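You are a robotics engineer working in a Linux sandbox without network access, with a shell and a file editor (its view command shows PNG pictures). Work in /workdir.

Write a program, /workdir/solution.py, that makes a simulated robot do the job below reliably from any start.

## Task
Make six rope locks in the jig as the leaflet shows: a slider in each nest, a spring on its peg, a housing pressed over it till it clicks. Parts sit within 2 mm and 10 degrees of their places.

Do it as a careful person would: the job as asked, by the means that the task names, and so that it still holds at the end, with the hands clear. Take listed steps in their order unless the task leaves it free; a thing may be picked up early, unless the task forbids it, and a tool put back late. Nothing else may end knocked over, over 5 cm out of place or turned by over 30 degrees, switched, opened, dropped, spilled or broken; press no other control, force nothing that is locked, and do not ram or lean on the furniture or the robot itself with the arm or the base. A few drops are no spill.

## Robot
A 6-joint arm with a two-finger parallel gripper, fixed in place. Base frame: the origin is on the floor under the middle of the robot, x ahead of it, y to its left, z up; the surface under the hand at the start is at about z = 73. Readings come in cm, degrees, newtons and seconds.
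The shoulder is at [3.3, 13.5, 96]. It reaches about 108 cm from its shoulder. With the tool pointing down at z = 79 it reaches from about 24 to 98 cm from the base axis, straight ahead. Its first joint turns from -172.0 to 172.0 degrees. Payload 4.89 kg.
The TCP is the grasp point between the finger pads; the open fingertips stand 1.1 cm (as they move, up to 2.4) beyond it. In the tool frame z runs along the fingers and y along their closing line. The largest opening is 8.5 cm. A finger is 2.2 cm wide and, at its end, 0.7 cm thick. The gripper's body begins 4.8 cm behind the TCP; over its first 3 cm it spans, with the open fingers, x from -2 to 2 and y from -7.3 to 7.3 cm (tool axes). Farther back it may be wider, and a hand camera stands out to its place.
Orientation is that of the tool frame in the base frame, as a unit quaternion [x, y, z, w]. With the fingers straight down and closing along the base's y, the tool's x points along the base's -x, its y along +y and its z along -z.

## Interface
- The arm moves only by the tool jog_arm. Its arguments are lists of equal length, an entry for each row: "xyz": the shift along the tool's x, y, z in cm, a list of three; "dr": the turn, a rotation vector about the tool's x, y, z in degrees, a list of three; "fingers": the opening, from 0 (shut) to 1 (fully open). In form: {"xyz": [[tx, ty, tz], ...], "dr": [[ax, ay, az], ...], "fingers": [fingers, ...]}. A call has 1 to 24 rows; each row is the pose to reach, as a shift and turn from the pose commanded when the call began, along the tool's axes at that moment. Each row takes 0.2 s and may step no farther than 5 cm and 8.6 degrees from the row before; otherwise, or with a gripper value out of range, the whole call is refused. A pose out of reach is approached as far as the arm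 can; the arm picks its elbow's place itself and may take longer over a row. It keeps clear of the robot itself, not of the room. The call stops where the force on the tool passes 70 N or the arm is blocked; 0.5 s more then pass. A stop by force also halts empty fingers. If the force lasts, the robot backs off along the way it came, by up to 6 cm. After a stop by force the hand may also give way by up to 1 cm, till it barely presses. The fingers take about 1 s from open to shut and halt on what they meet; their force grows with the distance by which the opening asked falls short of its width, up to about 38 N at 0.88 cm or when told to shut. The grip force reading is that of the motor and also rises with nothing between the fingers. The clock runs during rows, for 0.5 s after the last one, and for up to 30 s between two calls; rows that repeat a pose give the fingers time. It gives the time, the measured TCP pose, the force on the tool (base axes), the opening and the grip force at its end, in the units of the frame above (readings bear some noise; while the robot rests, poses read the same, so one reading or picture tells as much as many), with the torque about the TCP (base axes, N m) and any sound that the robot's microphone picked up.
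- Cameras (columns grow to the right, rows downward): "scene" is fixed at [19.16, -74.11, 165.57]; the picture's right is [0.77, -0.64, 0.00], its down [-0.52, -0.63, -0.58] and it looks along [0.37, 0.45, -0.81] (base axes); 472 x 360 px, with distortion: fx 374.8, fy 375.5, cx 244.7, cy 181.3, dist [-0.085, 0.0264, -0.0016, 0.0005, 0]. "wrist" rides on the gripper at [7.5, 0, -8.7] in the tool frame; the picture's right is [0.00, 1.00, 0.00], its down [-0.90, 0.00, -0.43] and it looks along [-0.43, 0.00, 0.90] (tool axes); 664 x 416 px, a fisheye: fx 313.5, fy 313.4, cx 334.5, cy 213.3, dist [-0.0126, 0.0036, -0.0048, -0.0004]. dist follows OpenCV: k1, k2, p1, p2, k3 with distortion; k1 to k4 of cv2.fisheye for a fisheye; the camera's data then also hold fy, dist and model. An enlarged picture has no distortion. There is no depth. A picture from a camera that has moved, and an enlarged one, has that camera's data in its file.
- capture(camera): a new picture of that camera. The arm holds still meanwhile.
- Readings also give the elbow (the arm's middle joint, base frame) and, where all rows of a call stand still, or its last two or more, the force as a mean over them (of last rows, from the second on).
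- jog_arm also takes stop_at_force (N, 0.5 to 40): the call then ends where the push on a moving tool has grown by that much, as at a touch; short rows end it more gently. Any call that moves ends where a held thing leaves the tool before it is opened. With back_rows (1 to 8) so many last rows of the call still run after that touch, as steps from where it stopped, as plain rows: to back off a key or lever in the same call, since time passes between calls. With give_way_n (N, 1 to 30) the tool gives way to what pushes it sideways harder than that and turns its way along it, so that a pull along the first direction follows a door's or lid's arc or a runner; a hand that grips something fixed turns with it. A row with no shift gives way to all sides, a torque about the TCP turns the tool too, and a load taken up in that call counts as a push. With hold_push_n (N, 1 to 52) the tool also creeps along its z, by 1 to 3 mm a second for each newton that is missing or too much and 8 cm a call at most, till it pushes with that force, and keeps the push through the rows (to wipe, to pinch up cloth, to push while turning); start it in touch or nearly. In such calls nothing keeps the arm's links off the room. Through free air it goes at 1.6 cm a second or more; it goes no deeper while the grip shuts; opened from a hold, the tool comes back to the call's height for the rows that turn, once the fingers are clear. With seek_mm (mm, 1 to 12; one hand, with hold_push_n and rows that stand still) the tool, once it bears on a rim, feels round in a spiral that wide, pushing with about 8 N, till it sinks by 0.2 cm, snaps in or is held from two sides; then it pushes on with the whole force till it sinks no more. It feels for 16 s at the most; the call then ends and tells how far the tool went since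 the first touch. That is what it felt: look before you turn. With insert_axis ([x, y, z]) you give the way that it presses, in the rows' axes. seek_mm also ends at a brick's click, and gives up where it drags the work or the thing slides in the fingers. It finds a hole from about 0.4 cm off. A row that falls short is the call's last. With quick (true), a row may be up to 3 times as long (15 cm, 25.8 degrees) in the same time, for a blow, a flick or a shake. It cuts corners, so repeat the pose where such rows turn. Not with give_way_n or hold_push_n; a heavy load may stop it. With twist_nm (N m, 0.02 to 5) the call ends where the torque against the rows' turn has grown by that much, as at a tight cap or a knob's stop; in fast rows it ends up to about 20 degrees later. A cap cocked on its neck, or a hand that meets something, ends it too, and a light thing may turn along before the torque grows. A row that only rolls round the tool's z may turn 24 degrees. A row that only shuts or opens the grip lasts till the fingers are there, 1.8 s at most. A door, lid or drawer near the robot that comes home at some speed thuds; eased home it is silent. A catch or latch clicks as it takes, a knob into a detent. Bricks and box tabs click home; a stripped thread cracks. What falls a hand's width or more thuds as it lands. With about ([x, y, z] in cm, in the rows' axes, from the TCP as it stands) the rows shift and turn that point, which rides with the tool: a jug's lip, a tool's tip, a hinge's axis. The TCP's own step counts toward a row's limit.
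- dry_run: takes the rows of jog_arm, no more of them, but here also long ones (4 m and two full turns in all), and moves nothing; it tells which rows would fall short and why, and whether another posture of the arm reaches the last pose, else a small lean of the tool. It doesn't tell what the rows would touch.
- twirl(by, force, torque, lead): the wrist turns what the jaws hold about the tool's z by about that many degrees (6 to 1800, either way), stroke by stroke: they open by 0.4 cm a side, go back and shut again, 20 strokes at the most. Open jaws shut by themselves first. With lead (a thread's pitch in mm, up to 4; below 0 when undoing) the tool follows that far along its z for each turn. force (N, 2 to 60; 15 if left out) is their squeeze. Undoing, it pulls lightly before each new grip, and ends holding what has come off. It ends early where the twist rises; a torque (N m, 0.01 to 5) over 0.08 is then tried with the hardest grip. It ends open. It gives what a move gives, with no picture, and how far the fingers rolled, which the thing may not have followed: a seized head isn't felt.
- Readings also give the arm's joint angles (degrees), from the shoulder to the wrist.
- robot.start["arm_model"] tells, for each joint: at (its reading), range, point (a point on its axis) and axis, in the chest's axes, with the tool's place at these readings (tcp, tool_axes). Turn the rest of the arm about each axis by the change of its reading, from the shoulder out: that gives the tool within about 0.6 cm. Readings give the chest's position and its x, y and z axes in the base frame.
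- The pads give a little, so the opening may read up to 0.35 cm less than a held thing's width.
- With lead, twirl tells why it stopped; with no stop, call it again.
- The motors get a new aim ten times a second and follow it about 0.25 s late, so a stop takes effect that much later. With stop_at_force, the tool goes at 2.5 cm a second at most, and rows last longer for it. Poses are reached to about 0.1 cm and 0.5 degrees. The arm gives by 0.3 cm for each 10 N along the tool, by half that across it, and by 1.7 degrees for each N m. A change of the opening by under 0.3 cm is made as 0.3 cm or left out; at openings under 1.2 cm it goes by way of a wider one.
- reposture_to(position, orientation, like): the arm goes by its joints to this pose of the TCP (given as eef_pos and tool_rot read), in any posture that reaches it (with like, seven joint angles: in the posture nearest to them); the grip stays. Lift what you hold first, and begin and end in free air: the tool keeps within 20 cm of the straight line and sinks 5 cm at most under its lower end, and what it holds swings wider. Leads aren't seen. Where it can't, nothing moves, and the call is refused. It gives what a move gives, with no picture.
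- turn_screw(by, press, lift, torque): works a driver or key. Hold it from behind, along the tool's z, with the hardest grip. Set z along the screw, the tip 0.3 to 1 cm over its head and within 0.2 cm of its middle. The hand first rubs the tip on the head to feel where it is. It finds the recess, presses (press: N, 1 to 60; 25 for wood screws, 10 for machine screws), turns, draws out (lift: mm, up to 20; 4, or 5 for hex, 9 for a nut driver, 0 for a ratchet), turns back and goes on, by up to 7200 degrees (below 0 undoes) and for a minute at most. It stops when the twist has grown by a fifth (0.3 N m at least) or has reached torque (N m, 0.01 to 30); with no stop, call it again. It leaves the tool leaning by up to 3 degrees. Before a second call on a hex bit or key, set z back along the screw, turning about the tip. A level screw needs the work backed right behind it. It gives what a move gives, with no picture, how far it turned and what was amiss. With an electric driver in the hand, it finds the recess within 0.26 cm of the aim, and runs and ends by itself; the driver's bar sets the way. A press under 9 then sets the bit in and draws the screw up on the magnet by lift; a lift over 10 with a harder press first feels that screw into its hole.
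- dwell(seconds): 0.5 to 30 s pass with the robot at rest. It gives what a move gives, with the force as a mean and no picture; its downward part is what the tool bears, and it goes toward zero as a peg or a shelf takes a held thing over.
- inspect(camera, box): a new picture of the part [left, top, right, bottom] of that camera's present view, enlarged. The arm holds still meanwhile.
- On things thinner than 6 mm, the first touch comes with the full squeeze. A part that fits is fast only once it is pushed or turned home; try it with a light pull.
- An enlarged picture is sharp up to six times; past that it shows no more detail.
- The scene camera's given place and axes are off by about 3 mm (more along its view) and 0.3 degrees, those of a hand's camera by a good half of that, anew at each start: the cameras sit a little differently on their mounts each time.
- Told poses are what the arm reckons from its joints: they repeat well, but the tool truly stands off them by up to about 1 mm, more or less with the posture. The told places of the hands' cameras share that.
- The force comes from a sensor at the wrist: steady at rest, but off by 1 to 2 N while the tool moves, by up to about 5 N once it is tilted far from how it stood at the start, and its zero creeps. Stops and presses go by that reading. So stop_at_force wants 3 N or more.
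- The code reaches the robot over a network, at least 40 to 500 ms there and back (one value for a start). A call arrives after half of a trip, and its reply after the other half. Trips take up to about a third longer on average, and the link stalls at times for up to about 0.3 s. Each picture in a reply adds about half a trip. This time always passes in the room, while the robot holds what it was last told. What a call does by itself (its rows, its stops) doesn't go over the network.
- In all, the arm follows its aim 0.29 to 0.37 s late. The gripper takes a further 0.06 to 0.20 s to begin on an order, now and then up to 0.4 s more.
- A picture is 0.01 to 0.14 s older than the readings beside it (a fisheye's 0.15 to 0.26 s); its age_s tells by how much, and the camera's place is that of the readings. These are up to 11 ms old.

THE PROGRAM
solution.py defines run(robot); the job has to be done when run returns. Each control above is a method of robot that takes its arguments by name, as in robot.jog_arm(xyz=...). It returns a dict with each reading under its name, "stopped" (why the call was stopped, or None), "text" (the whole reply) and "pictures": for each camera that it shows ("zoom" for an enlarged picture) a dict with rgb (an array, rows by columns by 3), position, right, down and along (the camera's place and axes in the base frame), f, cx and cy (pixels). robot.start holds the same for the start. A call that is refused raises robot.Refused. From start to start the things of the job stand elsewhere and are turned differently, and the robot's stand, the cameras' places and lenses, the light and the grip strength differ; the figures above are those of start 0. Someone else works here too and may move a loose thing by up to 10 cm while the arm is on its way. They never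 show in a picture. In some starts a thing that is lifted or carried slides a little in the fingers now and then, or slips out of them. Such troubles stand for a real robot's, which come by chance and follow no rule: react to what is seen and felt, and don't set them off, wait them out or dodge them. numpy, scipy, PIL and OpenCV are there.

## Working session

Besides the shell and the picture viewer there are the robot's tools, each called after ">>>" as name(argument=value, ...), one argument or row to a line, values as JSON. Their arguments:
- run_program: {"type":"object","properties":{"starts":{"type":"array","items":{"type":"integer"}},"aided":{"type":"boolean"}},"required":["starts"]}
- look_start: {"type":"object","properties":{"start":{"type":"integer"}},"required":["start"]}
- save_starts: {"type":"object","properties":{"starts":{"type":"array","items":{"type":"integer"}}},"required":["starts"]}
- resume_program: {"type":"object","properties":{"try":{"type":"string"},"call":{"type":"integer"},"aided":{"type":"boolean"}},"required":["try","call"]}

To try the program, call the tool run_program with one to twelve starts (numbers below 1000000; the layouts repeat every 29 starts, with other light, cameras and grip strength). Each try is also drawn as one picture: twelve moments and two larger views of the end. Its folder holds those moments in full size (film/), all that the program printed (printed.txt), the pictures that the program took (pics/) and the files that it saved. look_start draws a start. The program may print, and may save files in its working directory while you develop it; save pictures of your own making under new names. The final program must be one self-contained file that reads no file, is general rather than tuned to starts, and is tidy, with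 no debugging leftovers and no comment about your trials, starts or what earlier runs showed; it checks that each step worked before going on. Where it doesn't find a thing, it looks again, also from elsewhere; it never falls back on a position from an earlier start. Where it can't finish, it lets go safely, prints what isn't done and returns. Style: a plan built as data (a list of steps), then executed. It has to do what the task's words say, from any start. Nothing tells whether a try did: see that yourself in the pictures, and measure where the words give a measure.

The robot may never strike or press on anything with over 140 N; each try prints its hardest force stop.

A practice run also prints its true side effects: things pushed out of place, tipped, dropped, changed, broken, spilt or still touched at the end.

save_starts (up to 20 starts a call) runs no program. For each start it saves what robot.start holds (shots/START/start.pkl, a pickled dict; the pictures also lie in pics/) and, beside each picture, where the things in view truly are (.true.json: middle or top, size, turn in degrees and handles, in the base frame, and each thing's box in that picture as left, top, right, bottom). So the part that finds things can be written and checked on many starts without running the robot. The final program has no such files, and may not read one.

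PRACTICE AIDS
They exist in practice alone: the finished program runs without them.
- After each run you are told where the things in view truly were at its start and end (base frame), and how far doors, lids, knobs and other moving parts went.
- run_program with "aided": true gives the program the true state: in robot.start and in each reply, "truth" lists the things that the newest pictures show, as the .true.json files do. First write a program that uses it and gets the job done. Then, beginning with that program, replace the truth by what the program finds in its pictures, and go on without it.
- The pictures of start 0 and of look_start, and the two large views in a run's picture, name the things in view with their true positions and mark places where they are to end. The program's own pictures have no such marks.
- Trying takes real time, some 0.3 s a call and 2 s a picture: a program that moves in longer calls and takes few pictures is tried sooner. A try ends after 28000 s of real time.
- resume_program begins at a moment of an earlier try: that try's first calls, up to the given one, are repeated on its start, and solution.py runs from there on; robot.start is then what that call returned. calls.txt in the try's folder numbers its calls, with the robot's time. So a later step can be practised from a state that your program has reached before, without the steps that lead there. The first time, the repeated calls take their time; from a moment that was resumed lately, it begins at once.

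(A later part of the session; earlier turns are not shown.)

```bash
cd /workdir; wc -l runs/018_start0/notes.txt; cut -c1-130 runs/018_start0/notes.txt | head -190
```

```text
277 runs/018_start0/notes.txt
   0s c0 v-1 step find the jig
   5s c3 v0 jig 0.59
  20s c13 v5 cal [0.94 0.95 0.94 0.93 0.98] [58.02 -29.02 72.97] [0.10 0.04 -0.21]
  21s c13 v5 step find the parts
  47s c34 v15 fixture leaflet 0.90
  48s c34 v15 fixture housing rack 0.67
  48s c34 v15 fixture slider rack 0.71
  48s c34 v15 fixture peg bar 0.54
  80s c34 v15 parts ho0.90 ho0.94 sl0.82 sl0.81 sl0.72 ho0.92 ho0.78 sl0.76 sl0.71 sl0.86 ho0.91 ho0.89 sp0.81 sp0.80 sp0.79 sp0.7
  80s c34 v15 step fit slider 1
  95s c36 v16 refit slider 0.91 1.00 0.06
  98s c39 v16 grip slider 0.68 0.66 [-0.07 0.04 -0.05]
 106s c42 v17 seat slider 1.00 1.00 [0.02 -0.03 0.00]
 113s c45 v17 ins slider 0.00 0.00 -0.02 [0.04 -0.02] [-0.40 0.50 3.20]
 116s c48 v18 verify slider 0.95 1.00 [0.01 0.05 -0.01] 0.50
 116s c48 v18 step fit slider 2
 119s c50 v19 refit slider 0.94 1.00 0.00
 122s c53 v19 grip slider 0.68 0.66 [-0.01 0.05 -0.03]
 129s c56 v20 seat slider 1.00 1.00 [0.01 -0.01 -0.00]
 136s c59 v20 ins slider 0.00 0.00 -0.01 [0.03 -0.01] [-0.70 0.20 3.30]
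 139s c62 v21 verify slider 0.96 0.95 [-0.02 0.08 -0.01] 0.28
 139s c62 v21 step fit slider 3
 141s c64 v22 refit slider 0.87 1.00 0.02
 144s c67 v22 grip slider 0.65 0.66 [0.02 0.03 0.00]
 146s c68 v22 PRINT fit slider 3: the move ended early: stopped in row 8: the held thing left the tool; the commanded pose is now 
 157s c75 v25 refit slider 0.93 1.00 0.03
 160s c78 v25 grip slider 0.65 0.66 [0.02 0.01 -0.01]
 171s c82 v26 seat slider 1.00 1.00 [0.01 0.01 -0.00]
 178s c85 v26 ins slider 0.00 0.00 -0.01 [0.03 -0.02] [-1.00 0.50 3.10]
 182s c88 v27 verify slider 0.96 0.95 [-0.07 0.06 -0.05] 0.28
 182s c88 v27 step fit slider 4
 184s c90 v28 refit slider 0.96 1.00 0.05
 188s c93 v28 grip slider 0.65 0.66 [0.02 0.02 0.02]
 194s c96 v29 seat slider 1.00 1.00 [-0.01 -0.01 -0.00]
 201s c99 v29 ins slider 0.00 0.00 0.00 [0.03 0.00] [-0.60 0.60 3.10]
 204s c102 v30 verify slider 0.94 0.95 [-0.03 0.08 0.01] 0.39
 204s c102 v30 step fit slider 5
 208s c104 v31 refit slider 0.93 1.00 0.04
 212s c107 v31 grip slider 3.67 3.60 [-0.04 -0.00 -0.04]
 224s c112 v31 set slider 0.03
 229s c116 v32 refit slider 0.92 1.00 0.05
 233s c119 v32 grip slider 0.00 3.60 [0.00 -0.01 -0.02]
 234s c120 v32 PRINT fit slider 5: the fingers did not close on the slider
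 253s c129 v35 refit slider 0.03 1.00 0.62
 253s c129 v35 PRINT fit slider 5: the slider is not as it was seen before
 269s c137 v38 refit slider 0.93 1.00 0.05
 273s c140 v38 grip slider 3.56 3.60 [0.00 -0.05 -0.05]
 285s c145 v38 set slider -0.00
 291s c149 v39 refit slider 0.94 1.00 0.06
 294s c152 v39 grip slider 0.68 0.66 [-0.02 0.04 -0.01]
 303s c155 v40 seat slider 1.00 1.00 [-0.00 -0.02 -0.00]
 310s c158 v40 ins slider 0.00 0.00 -0.01 [0.04 -0.03] [-0.50 0.50 2.70]
 314s c161 v41 verify slider 0.94 0.95 [-0.09 0.07 -0.01] 0.26
 314s c161 v41 step fit slider 6
 317s c163 v42 refit slider 0.92 1.00 0.02
 322s c166 v42 grip slider 2.59 2.60 [0.05 -0.03 0.01]
 333s c170 v42 set slider 0.00
 339s c174 v43 refit slider 0.93 1.00 0.05
 343s c177 v43 grip slider 3.56 3.60 [0.00 0.01 -0.02]
 354s c182 v43 set slider 0.04
 360s c186 v44 refit slider 0.93 1.00 0.03
 364s c189 v44 grip slider 0.68 0.66 [0.01 0.06 -0.02]
 372s c192 v45 seat slider 1.00 1.00 [-0.01 0.01 -0.00]
 379s c195 v45 ins slider 0.00 0.00 -0.01 [0.02 0.01] [-0.90 0.60 3.60]
 382s c198 v46 verify slider 0.94 0.95 [-0.06 0.07 -0.00] 0.32
 382s c198 v46 step fit spring 1
 385s c200 v47 refit spring 0.88 1.00 0.20
 388s c203 v47 grip spring 0.58 0.60 [-0.01 0.01 -0.02]
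 395s c206 v48 seat spring 0.86 0.67 [0.02 0.00 0.02]
 403s c209 v48 ins spring 0.00 0.00 -0.03 [-0.02 -0.04] [-1.10 -0.10 3.10]
 406s c212 v49 verify spring 0.49
 406s c212 v49 step fit spring 2
 408s c214 v50 refit spring 0.88 1.00 0.00
 411s c217 v50 grip spring 0.58 0.60 [-0.01 -0.07 0.02]
 417s c220 v51 seat spring 0.84 0.67 [0.02 0.00 0.03]
 425s c223 v51 ins spring 0.00 0.00 -0.01 [0.04 0.00] [-0.20 0.20 2.10]
 429s c226 v52 verify spring 0.53
 429s c226 v52 step fit spring 3
 431s c228 v53 refit spring 0.84 1.00 0.12
 435s c231 v53 grip spring 0.61 0.60 [-0.02 -0.02 -0.05]
 442s c234 v54 seat spring 0.86 0.67 [0.05 0.00 0.03]
 449s c237 v54 ins spring 0.00 0.00 -0.01 [-0.00 0.05] [-0.50 0.30 1.40]
 452s c240 v55 verify spring 0.51
 452s c240 v55 step fit spring 4
 455s c242 v56 refit spring 0.84 1.00 0.07
 459s c245 v56 grip spring 0.61 0.60 [-0.03 -0.01 -0.05]
 466s c248 v57 seat spring 0.83 0.67 [0.05 0.00 0.00]
 473s c251 v57 ins spring 0.00 0.00 -0.03 [0.01 0.00] [-0.80 0.30 3.50]
 476s c254 v58 verify spring 0.47
 476s c254 v58 step fit spring 5
 479s c256 v59 refit spring 0.87 1.00 0.04
 482s c259 v59 grip spring 0.61 0.60 [0.03 -0.03 0.02]
 489s c262 v60 seat spring 0.88 0.67 [0.05 0.00 0.01]
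 496s c265 v60 ins spring 0.00 0.00 -0.04 [-0.02 -0.04] [-0.90 0.30 2.30]
 499s c268 v61 verify spring 0.51
 499s c268 v61 step fit spring 6
 502s c270 v62 refit spring 0.85 1.00 0.05
 506s c273 v62 grip spring 0.61 0.60 [0.13 -0.03 -0.02]
 513s c276 v63 seat spring 0.87 0.67 [0.04 0.00 0.00]
 520s c279 v63 ins spring 0.00 0.00 -0.03 [0.03 0.03] [-1.00 0.20 1.70]
 524s c282 v64 verify spring 0.51
 524s c282 v64 step fit housing 1
 527s c284 v65 refit housing 0.97 1.00 0.12
 532s c287 v65 grip housing 4.18 4.20 [0.05 -0.03 0.02]
 543s c291 v65 set housing -0.04
 549s c295 v66 refit housing 0.98 1.00 0.05
 552s c298 v66 grip housing 1.12 1.11 [0.01 0.04 0.02]
 560s c302 v67 seat housing 0.93 0.94 [0.03 0.00 0.01]
 567s c305 v67 ins housing 0.00 0.00 0.13 [0.00 -0.02] [-1.40 0.80 5.10]
 574s c309 v67 press 19.60 -0.02 True
 580s c313 v68 verify housing 0.95 1.00 [-0.15 0.32 0.01] 0.36
 580s c313 v68 PRINT fit housing 1: the housing does not sit right
 591s c320 v71 refit housing 0.97 1.00 0.04
 595s c323 v71 grip housing 4.18 4.20 [0.01 0.04 -0.06]
 600s c325 v71 PRINT fit housing 1: the move ended early: stopped in row 9: the held thing left the tool; the commanded pose is no
 613s c333 v74 refit housing 0.93 1.00 0.05
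 618s c336 v74 grip housing 4.18 4.20 [-0.01 0.04 0.03]
 632s c341 v74 set housing -0.04
 637s c345 v75 refit housing 0.98 1.00 0.08
 640s c348 v75 grip housing 1.12 1.11 [0.01 0.01 0.01]
 649s c352 v76 seat housing 0.38 0.94 [-0.00 -0.00 -0.05]
 654s c355 v76 ins housing 0.00 0.00 2.83 [0.03 -0.03] [-0.80 0.00 1.60]
 657s c358 v76 ins housing 0.00 0.00 2.79 [-0.06 0.05] [-1.10 -0.40 1.40]
 661s c361 v76 ins housing 0.00 0.07 2.83 [-0.01 0.04] [-1.60 -0.40 1.50]
 665s c364 v76 ins housing 0.00 -0.07 2.79 [0.07 -0.07] [-1.30 0.10 1.40]
 669s c367 v76 ins housing 0.25 0.00 2.81 [0.19 -0.05] [-0.90 0.30 1.30]
 673s c370 v76 ins housing -0.25 0.00 2.80 [-0.26 0.05] [-1.10 -0.20 1.30]
 677s c373 v76 ins housing 0.25 0.07 2.82 [0.23 0.04] [-1.40 0.10 1.50]
 681s c376 v76 ins housing -0.25 -0.07 2.78 [-0.19 -0.07] [-1.50 -0.10 1.30]
 684s c379 v76 ins housing 0.25 -0.07 2.78 [0.27 -0.11] [-1.60 -0.10 1.00]
 689s c382 v76 ins housing -0.25 0.07 2.79 [-0.25 0.06] [-1.30 -0.50 1.40]
 692s c385 v76 ins housing 0.00 0.14 2.83 [-0.02 0.20] [-0.90 0.00 1.40]
 696s c388 v76 ins housing 0.00 -0.14 2.80 [0.04 -0.17] [-1.50 -0.10 1.30]
 700s c391 v76 ins housing 0.50 0.00 2.78 [0.46 0.00] [-1.40 0.10 1.30]
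 704s c394 v76 ins housing -0.50 0.00 2.79 [-0.45 -0.03] [-1.20 -0.40 1.30]
 705s c395 v76 PRINT fit housing 1: the housing does not go on
 713s c399 v76 set housing -0.04
 717s c403 v77 refit housing 0.94 1.00 0.06
 721s c406 v77 grip housing 1.12 1.11 [0.01 0.02 -0.00]
 726s c409 v78 seat housing 0.38 0.94 [0.01 0.00 -0.01]
 731s c412 v78 ins housing 0.00 0.00 2.83 [0.01 0.01] [-1.00 -0.40 1.50]
 735s c415 v78 ins housing 0.00 0.00 2.81 [0.03 -0.03] [-1.00 -0.30 1.20]
 739s c418 v78 ins housing 0.00 0.07 2.84 [0.04 0.04] [-1.30 -0.30 1.30]
 743s c421 v78 ins housing 0.00 -0.07 2.80 [-0.06 -0.04] [-1.30 -0.20 1.40]
 746s c424 v78 ins housing 0.25 0.00 2.82 [0.26 -0.01] [-0.70 -0.20 1.50]
 750s c427 v78 ins housing -0.25 0.00 2.81 [-0.26 -0.04] [-1.10 -0.40 0.90]
 754s c430 v78 ins housing 0.25 0.07 2.79 [0.25 0.05] [-0.90 -0.50 1.70]
 758s c433 v78 ins housing -0.25 -0.07 2.83 [-0.22 -0.02] [-1.80 -0.40 1.10]
 761s c436 v78 ins housing 0.25 -0.07 2.85 [0.21 -0.07] [-1.20 0.20 1.20]
 765s c439 v78 ins housing -0.25 0.07 2.83 [-0.28 0.03] [-1.00 -0.80 1.10]
 768s c442 v78 ins housing 0.00 0.14 2.79 [0.04 0.12] [-0.80 -0.50 1.50]
 772s c445 v78 ins housing 0.00 -0.14 2.82 [0.01 -0.13] [-1.10 -0.30 1.10]
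 776s c448 v78 ins housing 0.50 0.00 2.81 [0.51 -0.01] [-0.80 0.30 1.50]
 780s c451 v78 ins housing -0.50 0.00 2.79 [-0.52 0.00] [-1.50 -0.30 1.50]
 781s c452 v78 PRINT fit housing 1: the housing does not go on
 789s c456 v78 set housing -0.02
 793s c460 v79 refit housing 0.93 1.00 0.02
 796s c463 v79 grip housing 1.12 1.11 [0.02 -0.02 -0.01]
 802s c466 v80 seat housing 0.34 0.94 [0.01 0.00 -0.01]
 807s c469 v80 ins housing 0.00 0.00 2.82 [0.02 -0.03] [-0.90 -0.30 1.70]
 810s c472 v80 ins housing 0.00 0.00 2.80 [-0.01 -0.02] [-1.10 -0.40 1.10]
 814s c475 v80 ins housing 0.00 0.07 2.82 [-0.03 0.09] [-0.90 -0.50 1.10]
 818s c478 v80 ins housing 0.00 -0.07 2.85 [0.04 -0.09] [-1.30 -0.10 1.70]
 822s c481 v80 ins housing 0.25 0.00 2.80 [0.21 -0.03] [-1.10 -0.30 1.10]
 825s c484 v80 ins housing -0.25 0.00 2.82 [-0.26 0.02] [-1.00 0.10 1.50]
 829s c487 v80 ins housing 0.25 0.07 2.81 [0.27 0.09] [-1.30 -0.10 1.00]
 833s c490 v80 ins housing -0.25 -0.07 2.85 [-0.21 -0.09] [-0.90 -0.10 1.60]
 837s c493 v80 ins housing 0.25 -0.07 2.82 [0.22 -0.06] [-0.90 -0.60 1.30]
 840s c496 v80 ins housing -0.25 0.07 2.84 [-0.27 0.10] [-1.00 -0.70 0.90]
 844s c499 v80 ins housing 0.00 0.14 2.82 [0.07 0.09] [-1.10 -0.20 1.30]
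 848s c502 v80 ins housing 0.00 -0.14 2.81 [-0.05 -0.10] [-1.20 -0.30 0.70]
 852s c505 v80 ins housing 0.50 0.00 2.80 [0.52 -0.05] [-1.10 -0.10 0.60]
 856s c508 v80 ins housing -0.50 0.00 2.82 [-0.54 -0.00] [-0.90 -0.20 0.80]
 857s c509 v80 PRINT fit housing 1: the housing does not go on
 865s c513 v80 set housing -0.01
 868s c517 v81 refit housing 0.94 1.00 0.02
 872s c520 v81 grip housing 1.12 1.11 [-0.01 0.05 -0.02]
 877s c523 v82 seat housing 0.40 0.94 [0.02 -0.00 -0.04]
 882s c526 v82 ins housing 0.00 0.00 2.84 [-0.02 -0.05] [-1.30 -0.30 1.10]
 886s c529 v82 ins housing 0.00 0.00 2.82 [-0.03 -0.07] [-1.10 -0.30 0.80]
 889s c532 v82 ins housing 0.00 0.07 2.83 [0.08 0.14] [-1.20 -0.50 0.80]
 893s c535 v82 ins housing 0.00 -0.07 2.82 [-0.07 -0.07] [-1.10 -0.30 0.20]
 897s c538 v82 ins housing 0.25 0.00 2.85 [0.26 0.05] [-1.20 -0.10 1.10]
 901s c541 v82 ins housing -0.25 0.00 2.82 [-0.19 -0.06] [-1.30 -0.10 0.60]
 904s c544 v82 ins housing 0.25 0.07 2.81 [0.22 0.05] [-1.40 -0.10 1.30]
 908s c547 v82 ins housing -0.25 -0.07 2.82 [-0.22 -0.09] [-1.60 -0.60 1.40]
 912s c550 v82 ins housing 0.25 -0.07 2.79 [0.20 -0.08] [-1.20 -0.30 1.00]
 915s c553 v82 ins housing -0.25 0.07 2.81 [-0.22 0.10] [-1.00 -0.70 1.40]
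 919s c556 v82 ins housing 0.00 0.14 2.82 [-0.02 0.12] [-1.10 -0.20 1.50]
 923s c559 v82 ins housing 0.00 -0.14 2.86 [0.05 -0.11] [-1.50 -0.40 1.30]
```

View /workdir/runs/018_start0/film.png

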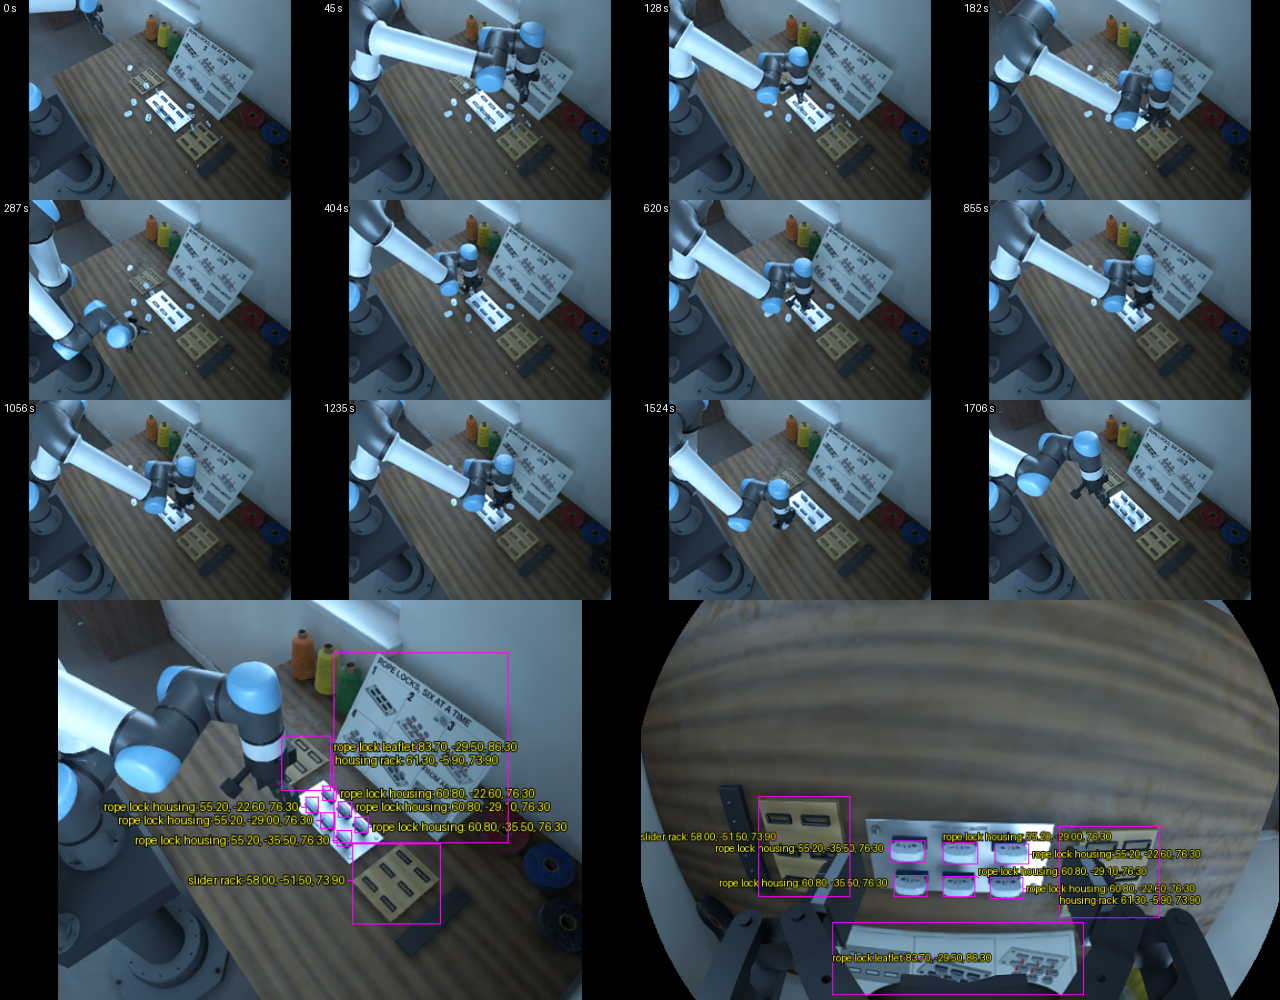

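```bash
cd /workdir; wc -l src/*.py dev/tail.py; cat src/00_head.py src/10_shapes.py
```

```text
   96 src/00_head.py
  156 src/10_shapes.py
  312 src/20_vision.py
  184 src/30_arm.py
  288 src/40_bench.py
  200 src/50_planner.py
  392 src/60_job.py
   36 dev/tail.py
 1664 total
"""Assemble six rope locks in the jig: sliders first, then springs, then housings.

Things are found by fitting outline models to pictures of the hand's camera. A part that
lies flat, leans or stands far off is first set down upright on a free spot of the table.
Lengths are in cm, angles in degrees, poses are 4 x 4 matrices in the base frame.
A part's own frame has x along its length, y up as it sits in the jig, z through its faces.
"""
import itertools
from dataclasses import dataclass
from functools import cached_property, lru_cache

import cv2
import numpy as np
from scipy.spatial.transform import Rotation

TABLE_GUESS = 73.0
UP = np.array([0.0, 0.0, 1.0])


class Setback(Exception):
    """An action did not work out; the step may be tried again."""


# ---------------------------------------------------------------- poses

def unit(v):
    v = np.asarray(v, float)
    return v / np.maximum(np.linalg.norm(v, axis=-1, keepdims=True), 1e-12)


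def frame(axes=np.eye(3), origin=(0, 0, 0)):
    pose = np.eye(4)
    pose[:3, :3], pose[:3, 3] = axes, origin
    return pose


def shift(x=0.0, y=0.0, z=0.0):
    return frame(origin=(x, y, z))


def turn(axis, degrees):
    axis = np.eye(3)["xyz".index(axis)] if isinstance(axis, str) else unit(axis)
    return frame(cv2.Rodrigues(axis * np.radians(degrees))[0])


def inverse(pose):
    return frame(pose[:3, :3].T, -pose[:3, :3].T @ pose[:3, 3])


def place(pose, points):
    return np.asarray(points, float) @ pose[:3, :3].T + pose[:3, 3]


def nudged(pose, step):
    """The pose shifted by step[:3] and turned by the rotation vector step[3:] about its origin."""
    return frame(cv2.Rodrigues(np.asarray(step[3:], float))[0] @ pose[:3, :3], pose[:3, 3] + step[:3])


def raised(pose, height):
    return shift(z=height) @ pose


def angle_between(a, b):
    return np.degrees(np.arccos(np.clip(unit(a) @ unit(b), -1, 1)))


def heading(v):
    return np.degrees(np.arctan2(v[1], v[0]))


def level(degrees):
    return np.array([np.cos(np.radians(degrees)), np.sin(np.radians(degrees)), 0.0])


def wrapped(degrees):
    return (degrees + 180) % 360 - 180


def gap(a, b):
    """Distance and angle between two poses."""
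    cosine = (np.trace(a[:3, :3].T @ b[:3, :3]) - 1) / 2
    return np.linalg.norm(a[:3, 3] - b[:3, 3]), np.degrees(np.arccos(np.clip(cosine, -1, 1)))


def blend(a, b, share):
    rotvec = Rotation.from_matrix(b[:3, :3] @ a[:3, :3].T).as_rotvec()
    return nudged(a, share * np.r_[b[:3, 3] - a[:3, 3], rotvec])


def apart(a, b):
    """Horizontal distance between two poses."""
    return np.linalg.norm(a[:2, 3] - b[:2, 3])


STANDING = turn("x", 90)


# ---------------------------------------------------------------- shapes

def arc(centre, radii, start, stop, power=2.0):
    angles = np.radians(np.linspace(start, stop, 40))
    c, s = np.cos(angles), np.sin(angles)
    return centre + np.c_[np.sign(c) * abs(c) ** (2 / power), np.sign(s) * abs(s) ** (2 / power)] * radii


def mirrored(right_half):
    return np.vstack([right_half, right_half[::-1] * [-1, 1]])


def rectangle(x, y, length, width):
    return np.array([[1, -1], [1, 1], [-1, 1], [-1, -1]]) * [length / 2, width / 2] + [x, y]


def circle(x, y, radius):
    return arc([x, y], radius, 0, 351)


class Slab:
    """An outline with holes, all counter-clockwise, drawn out along z from low to high."""
    CELL = 0.02

    def __init__(self, outline, low, high, holes=(), rounding=0.0, spacing=0.1, creases=()):
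        self.outline, self.holes, self.creases = outline, holes, np.reshape(creases, (-1, 2))
        self.low, self.high, self.rounding, self.spacing = low, high, rounding, spacing
        rims = [self._sample(loop) for loop in [outline] + [hole[::-1] for hole in holes]]
        self.rim, self.normal = (np.vstack([rim[k] for rim in rims]) for k in (0, 1))
        starts = np.cumsum([0] + [len(rim[0]) for rim in rims])
        self.following = np.concatenate([np.roll(np.arange(a, b), -1) for a, b in zip(starts, starts[1:])])
        self.in_hole = np.arange(len(self.rim)) >= starts[1]
        self.corner = outline.min(0) - 0.1
        self.solid = np.zeros(np.ceil((outline.max(0) + 0.1 - self.corner) / self.CELL).astype(int)[::-1], np.uint8)
        for loop, value in [(outline, 1)] + [(hole, 0) for hole in holes]:
            cv2.fillPoly(self.solid, [np.round((loop - self.corner) / self.CELL).astype(np.int32)], value)
        self.solid = cv2.erode(self.solid, np.ones((5, 5), np.uint8))

    def _sample(self, loop):
        closed = np.vstack([loop, loop[:1]])
        run = np.r_[0, np.cumsum(np.linalg.norm(np.diff(closed, axis=0), axis=1))]
        count = int(run[-1] / self.spacing)
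        stations = (np.arange(count) + 0.5) * run[-1] / count

        def at(s):
            return np.c_[np.interp(s % run[-1], run, closed[:, 0]), np.interp(s % run[-1], run, closed[:, 1])]
        tangent = unit(at(stations + 0.03) - at(stations - 0.03))
        return at(stations), np.c_[tangent[:, 1], -tangent[:, 0]]

    def _hidden(self, points, eye):
        rays = unit(eye - points)
        faces = np.where(rays[:, 2] > 0, self.high - self.rounding, self.low + self.rounding)
        to_face = (faces - points[:, 2]) / (rays[:, 2] + 1e-9)
        depth = np.clip(to_face, 0, 3.0)[:, None, None] * np.linspace(0.12, 1, 8)[:, None]
        cells = ((points[:, None, :2] + depth * rays[:, None, :2] - self.corner) / self.CELL).astype(int)
        cells = np.clip(cells, 0, np.array(self.solid.shape[::-1]) - 1)
        return self.solid[cells[..., 1], cells[..., 0]].any(1) & (to_face > 0.01)

    def edges(self, eye):
        """Silhouette points seen from the eye and, for each, the direction away from the material."""
        r, count = self.rounding, len(self.rim)
        core = np.c_[self.rim - r * self.normal, np.zeros(count)]
        normal = np.c_[self.normal, np.zeros(count)]
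        tangent = np.c_[-normal[:, 1], normal[:, 0], np.zeros(count)]
        wall_seen = np.sum(normal * (eye - core), 1) > 0
        points, tangents, away = [], [], []
        for side, z in ((1, self.high - r), (-1, self.low + r)):
            chosen = wall_seen != (side * (eye[2] - z) > 0)
            points.append(core[chosen] + z * UP)
            tangents.append(tangent[chosen])
            away.append(normal[chosen] + side * UP)
        turning = np.flatnonzero(wall_seen != wall_seen[self.following])
        smooth = np.sum(normal[turning] * normal[self.following[turning]], 1) > 0.9
        turning = turning[smooth & ~self.in_hole[turning]]
        for z in np.arange(self.low + r + 0.05, self.high - r, self.spacing):
            points.append(core[turning] + z * UP)
            tangents.append(np.tile(UP, (len(turning), 1)))
            away.append(normal[turning])
            outward = unit(np.c_[-np.sign(self.creases[:, 0]), np.sign(self.creases[:, 1]), 0 * self.creases[:, 0]])
            points.append(np.c_[self.creases, np.full(len(outward), z)] - r * outward)
            tangents.append(np.tile(UP, (len(outward), 1)))
            away.append(outward)
        points, tangents, away = np.vstack(points), np.vstack(tangents), np.vstack(away)
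        across = unit(np.cross(tangents, eye - points))
        across *= np.sign(np.sum(across * away, 1))[:, None]
        points = points + r * across
        length = np.linalg.norm(np.cross(tangents, unit(eye - points)), axis=1)
        shown = ~self._hidden(points, eye) & (length > 0.4)
        return points[shown], across[shown]

    def corners(self):
        return np.vstack([np.c_[self.outline, np.full(len(self.outline), z)] for z in (self.low, self.high)])

    def cloud(self):
        """Points all over the faces and the outer wall."""
        face = np.argwhere(self.solid[::5, ::5])[:, ::-1] * 5 * self.CELL + self.corner
        wall = self.rim[~self.in_hole]
        layers = np.linspace(self.low, self.high, int((self.high - self.low) / 0.1) + 2)
        return np.vstack([np.c_[face, np.full(len(face), z)] for z in (self.low, self.high)]
                         + [np.c_[wall, np.full(len(wall), z)] for z in layers])


class Shape:
    """A thing made of slabs: those in `seen` are fitted to pictures, all of them are obstacles."""

    def __init__(self, name, seen, unseen=(), axes=np.eye(4)):
        self.name, self.seen, self.slabs, self.axes = name, list(seen), list(seen) + list(unseen), axes
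        self.hull = place(axes, np.vstack([slab.corners() for slab in self.slabs]))
        self.cloud = place(axes, np.vstack([slab.cloud() for slab in self.slabs]))
        self.half = self.hull.max(0)

    def edges(self, eye):
        found = [slab.edges(eye @ self.axes[:3, :3]) for slab in self.seen]
        return (place(self.axes, np.vstack([f[k] for f in found])) for k in (0, 1))

    def bottom(self, pose):
        return place(pose, self.hull)[:, 2].min()


def frames_on_board(spots, outer, inner, low, high):
    return [Slab(rectangle(x, y, *outer), low, high, [rectangle(x, y, *inner)], spacing=0.15) for x, y in spots]


def rack(name, outer, inner):
    spots = itertools.product((-3.1, 3.1), (-5.6, 0, 5.6))
    board = Slab(rectangle(0, 0, 13.2, 16.4), 0, 1.2, spacing=0.3)
    return Shape(name, [board] + frames_on_board(spots, outer, inner, 1.2, 1.8))


SLOT_FLOOR = 0.11
SLIDER = Shape("slider", [Slab(
    mirrored(np.vstack([arc([0.9, -0.4], 0.9, -90, 0), arc([0.69, 0.19], 1.11, 0, 90),
                        [[0.365, 1.3], [0.365, SLOT_FLOOR]]])),
    -0.33, 0.33, [circle(x, 0.05, 0.395) for x in (-0.96, 0.96)], rounding=0.05,
    creases=[(-0.38, 1.285), (0.38, 1.285)])])
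HOUSING = Shape("housing", [Slab(
    mirrored(np.vstack([np.maximum(arc([0, -0.02], [2.1, 1.45], -90, 0, 2.7), [0, -1.42]),
                        arc([0, -0.02], [2.1, 1.44], 0, 90, 2.7)])),
    -0.555, 0.555, [circle(x, -0.395, 0.393) for x in (-0.96, 0.96)]
    + [rectangle(x, -0.325, 0.17, 0.79) for x in (-0.3, 0.3)], rounding=0.07)])
SPRING = Shape("spring", [Slab(circle(0, 0, 0.3), -1.05, 1.05)], axes=turn("x", -90))

PLATE, NEST_TOP = 1.0, 1.8
NESTS = [(x, y) for y in (2.8, -2.8) for x in (6.4, 0.0, -6.4)]
BOLTS = list(itertools.product((-11.05, 11.05), (-4.45, 4.45)))
NEST_WALLS = Shape("nests", [Slab(rectangle(x, y, 4.49, 1.53), PLATE, NEST_TOP) for x, y in NESTS])
NEST = Shape("nest", [Slab(rectangle(0, 0, 4.49, 1.53), PLATE, NEST_TOP)])
JIG = Shape("jig", NEST_WALLS.seen + [Slab(rectangle(0, 0, 24.65, 11.65), 0, PLATE, spacing=0.2)],
            [Slab(circle(x, y, 0.66), PLATE, PLATE + 0.6) for x, y in BOLTS])
RACKS = [rack("housing rack", (5.0, 1.9), (4.35, 1.27)), rack("slider rack", (4.4, 1.4), (3.75, 0.76))]
PEG_BAR = Shape("peg bar", [Slab(rectangle(0, 0, 4.8, 20.4), 0, 1.0, spacing=0.3)],
                [Slab(circle(0, y, 0.16), 1.0, 1.9) for y in np.arange(-2.5, 3) * 3.26])

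LEAFLET = Shape("leaflet", [Slab(rectangle(0, 14.85, 42, 29.7), -0.3, 0, spacing=0.4)], axes=turn("x", 63.3))
LETTERING = np.c_[rectangle(0, -5.0, 7.4, 0.9), np.full(4, PLATE)]
```

```bash
cd /workdir; cat src/20_vision.py
```

```text
# ---------------------------------------------------------------- pictures

def camera_pose(picture):
    axes = np.column_stack([picture[k] for k in ("right", "down", "along")])
    u, _, vt = np.linalg.svd(axes)
    return frame(u @ vt, picture["position"])


def sample(image, pixels):
    pixels = np.ascontiguousarray(pixels, np.float32)
    values = cv2.remap(image, pixels.reshape(len(pixels), -1, 2), None, cv2.INTER_LINEAR,
                       borderMode=cv2.BORDER_REPLICATE)
    return values.reshape(pixels.shape[:-1] + image.shape[2:])


class View:
    """An enlarged picture with its camera; `free` is 0 where the hand hides the room."""

    def __init__(self, picture, correction, blinds=()):
        self.told = camera_pose(picture)
        self.pose = self.told @ correction
        self.focal, self.centre = picture["f"], np.array([picture["cx"], picture["cy"]])
        self.image = cv2.GaussianBlur(picture["rgb"].astype(np.float32), (0, 0), 0.8)
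        self.free = np.ones(self.image.shape[:2], np.uint8)
        self.free[:3], self.free[-3:], self.free[:, :3], self.free[:, -3:] = 0, 0, 0, 0
        for corners in blinds:
            self.paint(self.free, corners, 0)

    @property
    def eye(self):
        return self.pose[:3, 3]

    def project(self, points):
        local = (np.asarray(points) - self.eye) @ self.pose[:3, :3]
        return self.centre + self.focal * local[..., :2] / np.maximum(local[..., 2:], 0.5)

    def cast(self, pixels, height):
        """The points at that height which the pixels show."""
        pixels = np.asarray(pixels, float)
        rays = np.concatenate([(pixels - self.centre) / self.focal, np.ones_like(pixels[..., :1])], -1)
        rays = rays @ self.pose[:3, :3].T
        return self.eye + rays * (height - self.eye[2]) / np.minimum(rays[..., 2:], -0.1)

    def scale(self, point):
        """Pixels for each cm at that point."""
        return self.focal / max((point - self.eye) @ self.pose[:3, 2], 1.0)

    def paint(self, mask, points, value, grow=0):
        hull = cv2.convexHull(np.round(np.clip(self.project(points), -9999, 9999)).astype(np.int32))
        cv2.fillConvexPoly(mask, hull, value)
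        if grow >= 1:
            cv2.polylines(mask, [hull], True, value, int(2 * grow))

    def shows(self, points, mask=None):
        pixels = np.clip(np.round(self.project(points)).astype(int), 0, np.array(self.free.shape[::-1]) - 1)
        return (self.free if mask is None else mask)[pixels[..., 1], pixels[..., 0]] > 0

    @cached_property
    def typical_scale(self):
        return self.scale(self.cast(np.array(self.free.shape[::-1]) / 2, TABLE_GUESS + 1))

    @cached_property
    def busy(self):
        """From 0 where the picture is plain to 1 at edges and fine texture."""
        shade = np.log(self.image.mean(2) + 20)
        slope = np.hypot(cv2.Sobel(shade, cv2.CV_32F, 1, 0), cv2.Sobel(shade, cv2.CV_32F, 0, 1)) / 8
        floor = 2 * float(np.median(slope))
        return cv2.dilate(np.clip((slope - floor) / max(0.02, 1.5 * floor), 0, 1), np.ones((3, 3)))

    @cached_property
    def glitter(self):
        """High where the picture is busy and also shows something slim and brighter than its ground."""
        shade, shrink = np.log(self.image + 20), min(1.0, 24 / self.typical_scale)
        small = cv2.resize(shade, None, fx=shrink, fy=shrink, interpolation=cv2.INTER_AREA)
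        disc = cv2.getStructuringElement(cv2.MORPH_ELLIPSE, (int(0.95 * shrink * self.typical_scale) | 1,) * 2)
        excess = (shade - cv2.resize(cv2.morphologyEx(small, cv2.MORPH_OPEN, disc), shade.shape[1::-1])).max(2)
        floor = float(np.median(excess))
        return np.minimum(self.busy, np.clip((excess - 1.5 * floor) / max(0.05, 2 * floor), 0, 1))

    def outline(self, shape, pose):
        """The shape's silhouette points in the base frame, with their outward directions."""
        points, away = shape.edges(place(inverse(pose), self.eye))
        return place(pose, points), away @ pose[:3, :3].T


# ---------------------------------------------------------------- coarse search

class EdgeMap:
    """How strongly a view shows edges of each direction, on a grid in a level plane."""
    DIRECTIONS = 8

    def __init__(self, view, height, cell, mask=None, reach=55.0):
        self.view, self.height, self.cell = view, height, cell
        rows, columns = view.free.shape
        footprint = view.cast([[0, 0], [columns, 0], [0, rows], [columns, rows]], height)[:, :2]
        middle = view.cast([columns / 2, rows / 2], height)
        self.corner = np.maximum(footprint.min(0), middle[:2] - reach)
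        size = np.ceil((np.minimum(footprint.max(0), middle[:2] + reach) - self.corner) / cell).astype(int)
        x, y = np.meshgrid(*(self.corner[k] + (np.arange(2 * size[k]) - 0.5) * cell / 2 for k in (0, 1)))
        points = np.dstack([x, y, np.full_like(x, height)])
        blur = max(0.3, 0.2 * cell * view.scale(middle))
        colour = np.log(sample(cv2.GaussianBlur(view.image, (0, 0), blur), view.project(points)) + 20)
        shown = cv2.erode(view.shows(points, mask).astype(np.uint8), np.ones((3, 3), np.uint8)) > 0
        gx, gy = (cv2.Sobel(colour, cv2.CV_32F, *d, scale=1 / 8) for d in ((1, 0), (0, 1)))
        xx, yy, xy = (gx * gx).mean(2), (gy * gy).mean(2), (gx * gy).mean(2)
        power = np.sqrt((xx - yy) ** 2 + 4 * xy ** 2) + 1e-12
        floor = np.median(np.sqrt(power[shown])) if shown.any() else 0.0
        strength = np.clip((np.sqrt(power) - 2 * floor) / max(0.03, 4 * floor), 0, 1) * shown
        self.maps = np.empty((self.DIRECTIONS, size[1], size[0]), np.float32)
        for k in range(self.DIRECTIONS):
            double = 2 * np.pi * k / self.DIRECTIONS
            agree = ((xx - yy) * np.cos(double) + 2 * xy * np.sin(double)) / power
            response = np.where(shown, strength * np.clip(2.5 * agree - 1.2, 0, 1), 0.25).astype(np.float32)
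            response = cv2.dilate(response, np.ones((3, 3), np.uint8))
            self.maps[k] = cv2.resize(response, tuple(size), interpolation=cv2.INTER_AREA)
        self.maps -= 0.6 * self.maps.min(0)

    def _flat(self, points):
        eye = self.view.eye
        return (eye + (points - eye) * (self.height - eye[2]) / (points[..., 2:] - eye[2]))[..., :2]

    def match(self, shape, pose, span, most=90):
        """The best score of the shape within a level shift of `span`, and its pose there."""
        points, away = self.view.outline(shape, pose)
        stride = len(points) // most + 1
        points, away = points[::stride], away[::stride]
        flat = self._flat(points)
        tangent = self._flat(points + 0.01 * np.cross(away, unit(self.view.eye - points))) - flat
        kinds = np.round(np.arctan2(tangent[:, 0], -tangent[:, 1]) / np.pi * self.DIRECTIONS).astype(int)
        cells = np.round((flat - self.corner) / self.cell).astype(int)
        reach = int(np.ceil(span / self.cell))
        low, high = cells.min(0) - reach, cells.max(0) + reach + 1
        window = self._window(low, high)
        patches = np.lib.stride_tricks.sliding_window_view(window, (2 * reach + 1,) * 2, axis=(1, 2))
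        cells -= low + reach
        scores = patches[kinds % self.DIRECTIONS, cells[:, 1], cells[:, 0]].mean(0)
        row, column = np.unravel_index(scores.argmax(), scores.shape)
        stretch = self.cell * (self.view.eye[2] - pose[2, 3]) / (self.view.eye[2] - self.height)
        return scores[row, column], shift((column - reach) * stretch, (row - reach) * stretch) @ pose

    def _window(self, low, high):
        size = np.array(self.maps.shape[:0:-1])
        if (low >= 0).all() and (high <= size).all():
            return self.maps[:, low[1]:high[1], low[0]:high[0]]
        window = np.full((self.DIRECTIONS, *(high - low)[::-1]), 0.1, np.float32)
        a, b = np.maximum(low, 0), np.minimum(high, size)
        if (b > a).all():
            window[:, a[1] - low[1]:b[1] - low[1], a[0] - low[0]:b[0] - low[0]] = self.maps[:, a[1]:b[1], a[0]:b[0]]
        return window


# ---------------------------------------------------------------- fine fit

@dataclass
class Contacts:
    """Silhouette points of a model beside the edges that a picture shows near them."""
    points: np.ndarray
    normals: np.ndarray
    targets: np.ndarray
    weights: np.ndarray
    share: float


def find_edges(view, shape, pose, reach, screen=None):
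    """Look across the shape's silhouette, up to `reach` cm each way, for an edge in the picture."""
    points, away = view.outline(shape, pose)
    shown = view.shows(points + reach * away) & view.shows(points - reach * away)
    if screen:
        shown &= ~screen(view.eye, points)
    share = shown.mean() if len(shown) else 0.0
    if shown.sum() < 6:
        return Contacts(np.zeros((0, 3)), np.zeros((0, 2)), np.zeros((0, 2)), np.zeros(0), share)
    points, away = points[shown], away[shown]
    pixels = view.project(points)
    tangents = unit(view.project(points + 0.01 * np.cross(away, unit(view.eye - points))) - pixels)
    normals = np.c_[tangents[:, 1], -tangents[:, 0]]
    normals *= np.sign(np.sum(normals * (view.project(points + 0.01 * away) - pixels), 1))[:, None]
    scale = view.scale(pose[:3, 3])
    half = int(max(2.5, reach * scale)) + 2
    steps, sideways = np.arange(-half, half + 1), np.array([-1, 0, 1]) * max(1.0, 0.025 * scale)
    strips = sample(view.image, pixels[:, None, None] + steps[:, None, None] * normals[:, None, None]
                    + sideways[:, None] * tangents[:, None, None])
    profile = strips.mean(2)
    slope = np.sqrt(((profile[:, 2:] - profile[:, :-2]) ** 2).mean(2)) / 2
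    slant = np.sqrt(((strips[:, 1:-1, 2] - strips[:, 1:-1, 0]) ** 2).mean(2)) / (2 * sideways[2])
    contrast = np.maximum(slope - 1.5 * slant, 0) / (profile[:, 1:-1].mean(2) + 20)
    peaks = (slope[:, 1:-1] >= slope[:, :-2]) & (slope[:, 1:-1] > slope[:, 2:])
    merit = peaks * np.sqrt(contrast[:, 1:-1]) * (1 - 0.5 * (steps[2:-2] / half) ** 2)
    rows, best = np.arange(len(points)), merit.argmax(1) + 1
    before, peak, after = (slope[rows, best + k] for k in (-1, 0, 1))
    offsets = steps[best + 1] + np.clip(0.5 * (before - after) / np.minimum(before - 2 * peak + after, -1e-6), -1, 1)
    weights = np.clip((contrast[rows, best] - 0.004) / 0.014, 0, 1) * (merit.max(1) > 0)
    return Contacts(points, normals, pixels + offsets[:, None] * normals, weights, share)


def residuals(view, contacts, origin):
    """Edge offsets in cm and their derivatives by a shift and a turn about the origin."""
    local = (contacts.points - view.eye) @ view.pose[:3, :3]
    offsets = np.sum((contacts.targets - view.project(contacts.points)) * contacts.normals, 1)
    along = -np.sum(contacts.normals * local[:, :2], 1) / local[:, 2]
    by_shift = np.c_[contacts.normals, along] @ view.pose[:3, :3].T
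    return offsets * local[:, 2] / view.focal, np.c_[by_shift, np.cross(contacts.points - origin, by_shift)]


def trust(contacts, offsets, width):
    return contacts.weights / (1 + (offsets / width) ** 2) ** 2


def slack(sideways, height, lean, yaw):
    """How far a fit may stray from its first guess."""
    return np.r_[sideways, sideways, height, np.radians([lean, lean, yaw])]


@dataclass
class Fit:
    pose: np.ndarray
    score: float
    share: float

    @property
    def credit(self):
        """The score, lowered where the views show little of the thing."""
        return self.score * np.interp(self.share, [0.5, 1.0, 1.6], [0.3, 0.88, 1.0])


def fit(views, shape, guess, prior, reaches=(0.2, 0.12, 0.06, 0.04), screen=None):
    """Refine a pose by the edges in the views; the score is the part of the silhouette that they bear out.

    The first view is the reference; each of the others may be off by a small shift of its own.
    `screen` tells which points are hidden from an eye.
    """
    play = [0.003 * np.linalg.norm(view.eye - guess[:3, 3]) for view in views[1:]]
    prior = np.diag(np.r_[prior, np.repeat(play, 3)] ** -2.0)
    step, noise = np.zeros(len(prior)), 0.04
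    for reach in reaches:
        rows, shares = [], []
        for k, view in enumerate(views):
            own = np.eye(3, len(step), 3 + 3 * k) * (k > 0)
            pose = shift(*own @ step) @ nudged(guess, step[:6])
            contacts = find_edges(view, shape, pose, reach, screen)
            offsets, slopes = residuals(view, contacts, pose[:3, 3])
            rows.append((offsets, slopes @ np.eye(6, len(step)) + slopes[:, :3] @ own, contacts.weights))
            shares.append(contacts.share)
        offsets, slopes, weights = map(np.concatenate, zip(*rows))
        change = np.zeros(len(step))
        for width in (reach, 0.6 * reach, 0.4 * reach):
            weight = weights / (1 + ((offsets - slopes @ change) / width) ** 2) ** 2 / noise ** 2
            change = np.linalg.solve(slopes.T * weight @ slopes + prior, slopes.T * weight @ offsets - prior @ step)
        step += change
    borne = weights / (1 + ((offsets - slopes @ change) / 0.035) ** 4)
    return Fit(nudged(guess, step[:6]), borne.mean() if len(borne) else 0.0, sum(shares))


def find_coil(view, pose, span, mask):
    """The spring shows as a glittering patch on a plain ground; its best place within `span` at the pose's height."""
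    scale = view.scale(pose[:3, 3])
    outline = cv2.convexHull(view.project(place(pose, SPRING.hull)).astype(np.float32))[:, 0]
    rim, reach = int(0.1 * scale) + 8, int(span * scale) + 1
    corner = np.floor(outline.min(0)).astype(int) - rim
    size = np.ceil(outline.max(0)).astype(int) + rim - corner
    if not view.shows(pose[:3, 3] + [[0, 0, 0], pose[:3, 1], -pose[:3, 1]]).any():
        return Fit(pose, 0.0, 0.0)
    outside = np.ones(size[::-1], np.uint8)
    cv2.fillConvexPoly(outside, np.round((outline - corner) * 16).astype(np.int32), 0, shift=4)
    distance = cv2.distanceTransform(outside, cv2.DIST_L2, 3)
    move = np.float32([[1, 0, reach - corner[0]], [0, 1, reach - corner[1]]])
    valid, busy = (cv2.warpAffine(image, move, tuple(size + 2 * reach)) for image in
                   (np.float32(mask), view.glitter * mask))
    means = []
    for kernel, doubt, guess in ((distance <= 2, 0.25, 0.3), ((distance > 3) & (distance < rim - 1), 0.1, 0.5)):
        kernel = np.float32(kernel / kernel.sum())
        seen, total = (cv2.matchTemplate(image, kernel, cv2.TM_CCORR) for image in (valid, busy))
        means.append((total + doubt * guess * (1 - seen)) / (seen + doubt * (1 - seen)))
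    scores = cv2.GaussianBlur(means[0] - means[1], (0, 0), 1.0)
    row, column = np.unravel_index(scores.argmax(), scores.shape)
    centre = view.cast(view.project(pose[:3, 3]) + [column - reach, row - reach], pose[2, 3])
    found = frame(pose[:3, :3], centre)
    return Fit(found, scores[row, column], view.shows(place(found, SPRING.cloud[::7])).mean())


def calibrate(views, jig):
    """Fit the jig's pose and the camera's true seat on the hand to views from several sides."""
    jig, seen = shift(*jig[:3, 3]) @ turn("z", heading(jig[:3, 0])), []
    for view in views:
        view.pose = view.told
        rough = EdgeMap(view, jig[2, 3] + NEST_TOP, 0.08).match(NEST_WALLS, jig, 1.5, 300)[1]
        seen.append(fit([view], NEST_WALLS, rough, slack(1, 0.5, 0.1, 2), (0.2, 0.15, 0.1, 0.06)).pose)
    correction, step = np.eye(4), np.zeros(12)
    prior = np.diag(1 / np.r_[5, 5, 5, 0.001, 0.001, 0.2, 0.25, 0.25, 0.25, 0.004, 0.004, 0.004] ** 2)
    for reach in (None, None, 0.1, 0.06, 0.06):
        pose = nudged(jig, step[:6])
        normal, right = prior.copy(), -prior @ step
        for view, apparent in zip(views, seen):
            if reach is None:
                view.pose = view.told
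                contacts = find_edges(view, NEST_WALLS, apparent, 0.06)
                contacts.points = place(pose @ inverse(apparent), contacts.points)
            view.pose = view.told @ correction
            if reach is not None:
                contacts = find_edges(view, NEST_WALLS, pose, reach)
            offsets, by_jig = residuals(view, contacts, pose[:3, 3])
            by_eye = -residuals(view, contacts, view.eye)[1]
            slopes = np.c_[by_jig, by_eye[:, :3] @ view.pose[:3, :3], by_eye[:, 3:] @ view.pose[:3, :3]]
            weight = trust(contacts, offsets, reach or 9.0) / 0.15 ** 2
            normal += slopes.T * weight @ slopes
            right += slopes.T * weight @ offsets
        step += np.linalg.solve(normal, right)
        correction = nudged(np.eye(4), step[6:])
    for view in views:
        view.pose = view.told @ correction
    return nudged(jig, step[:6]), correction
```

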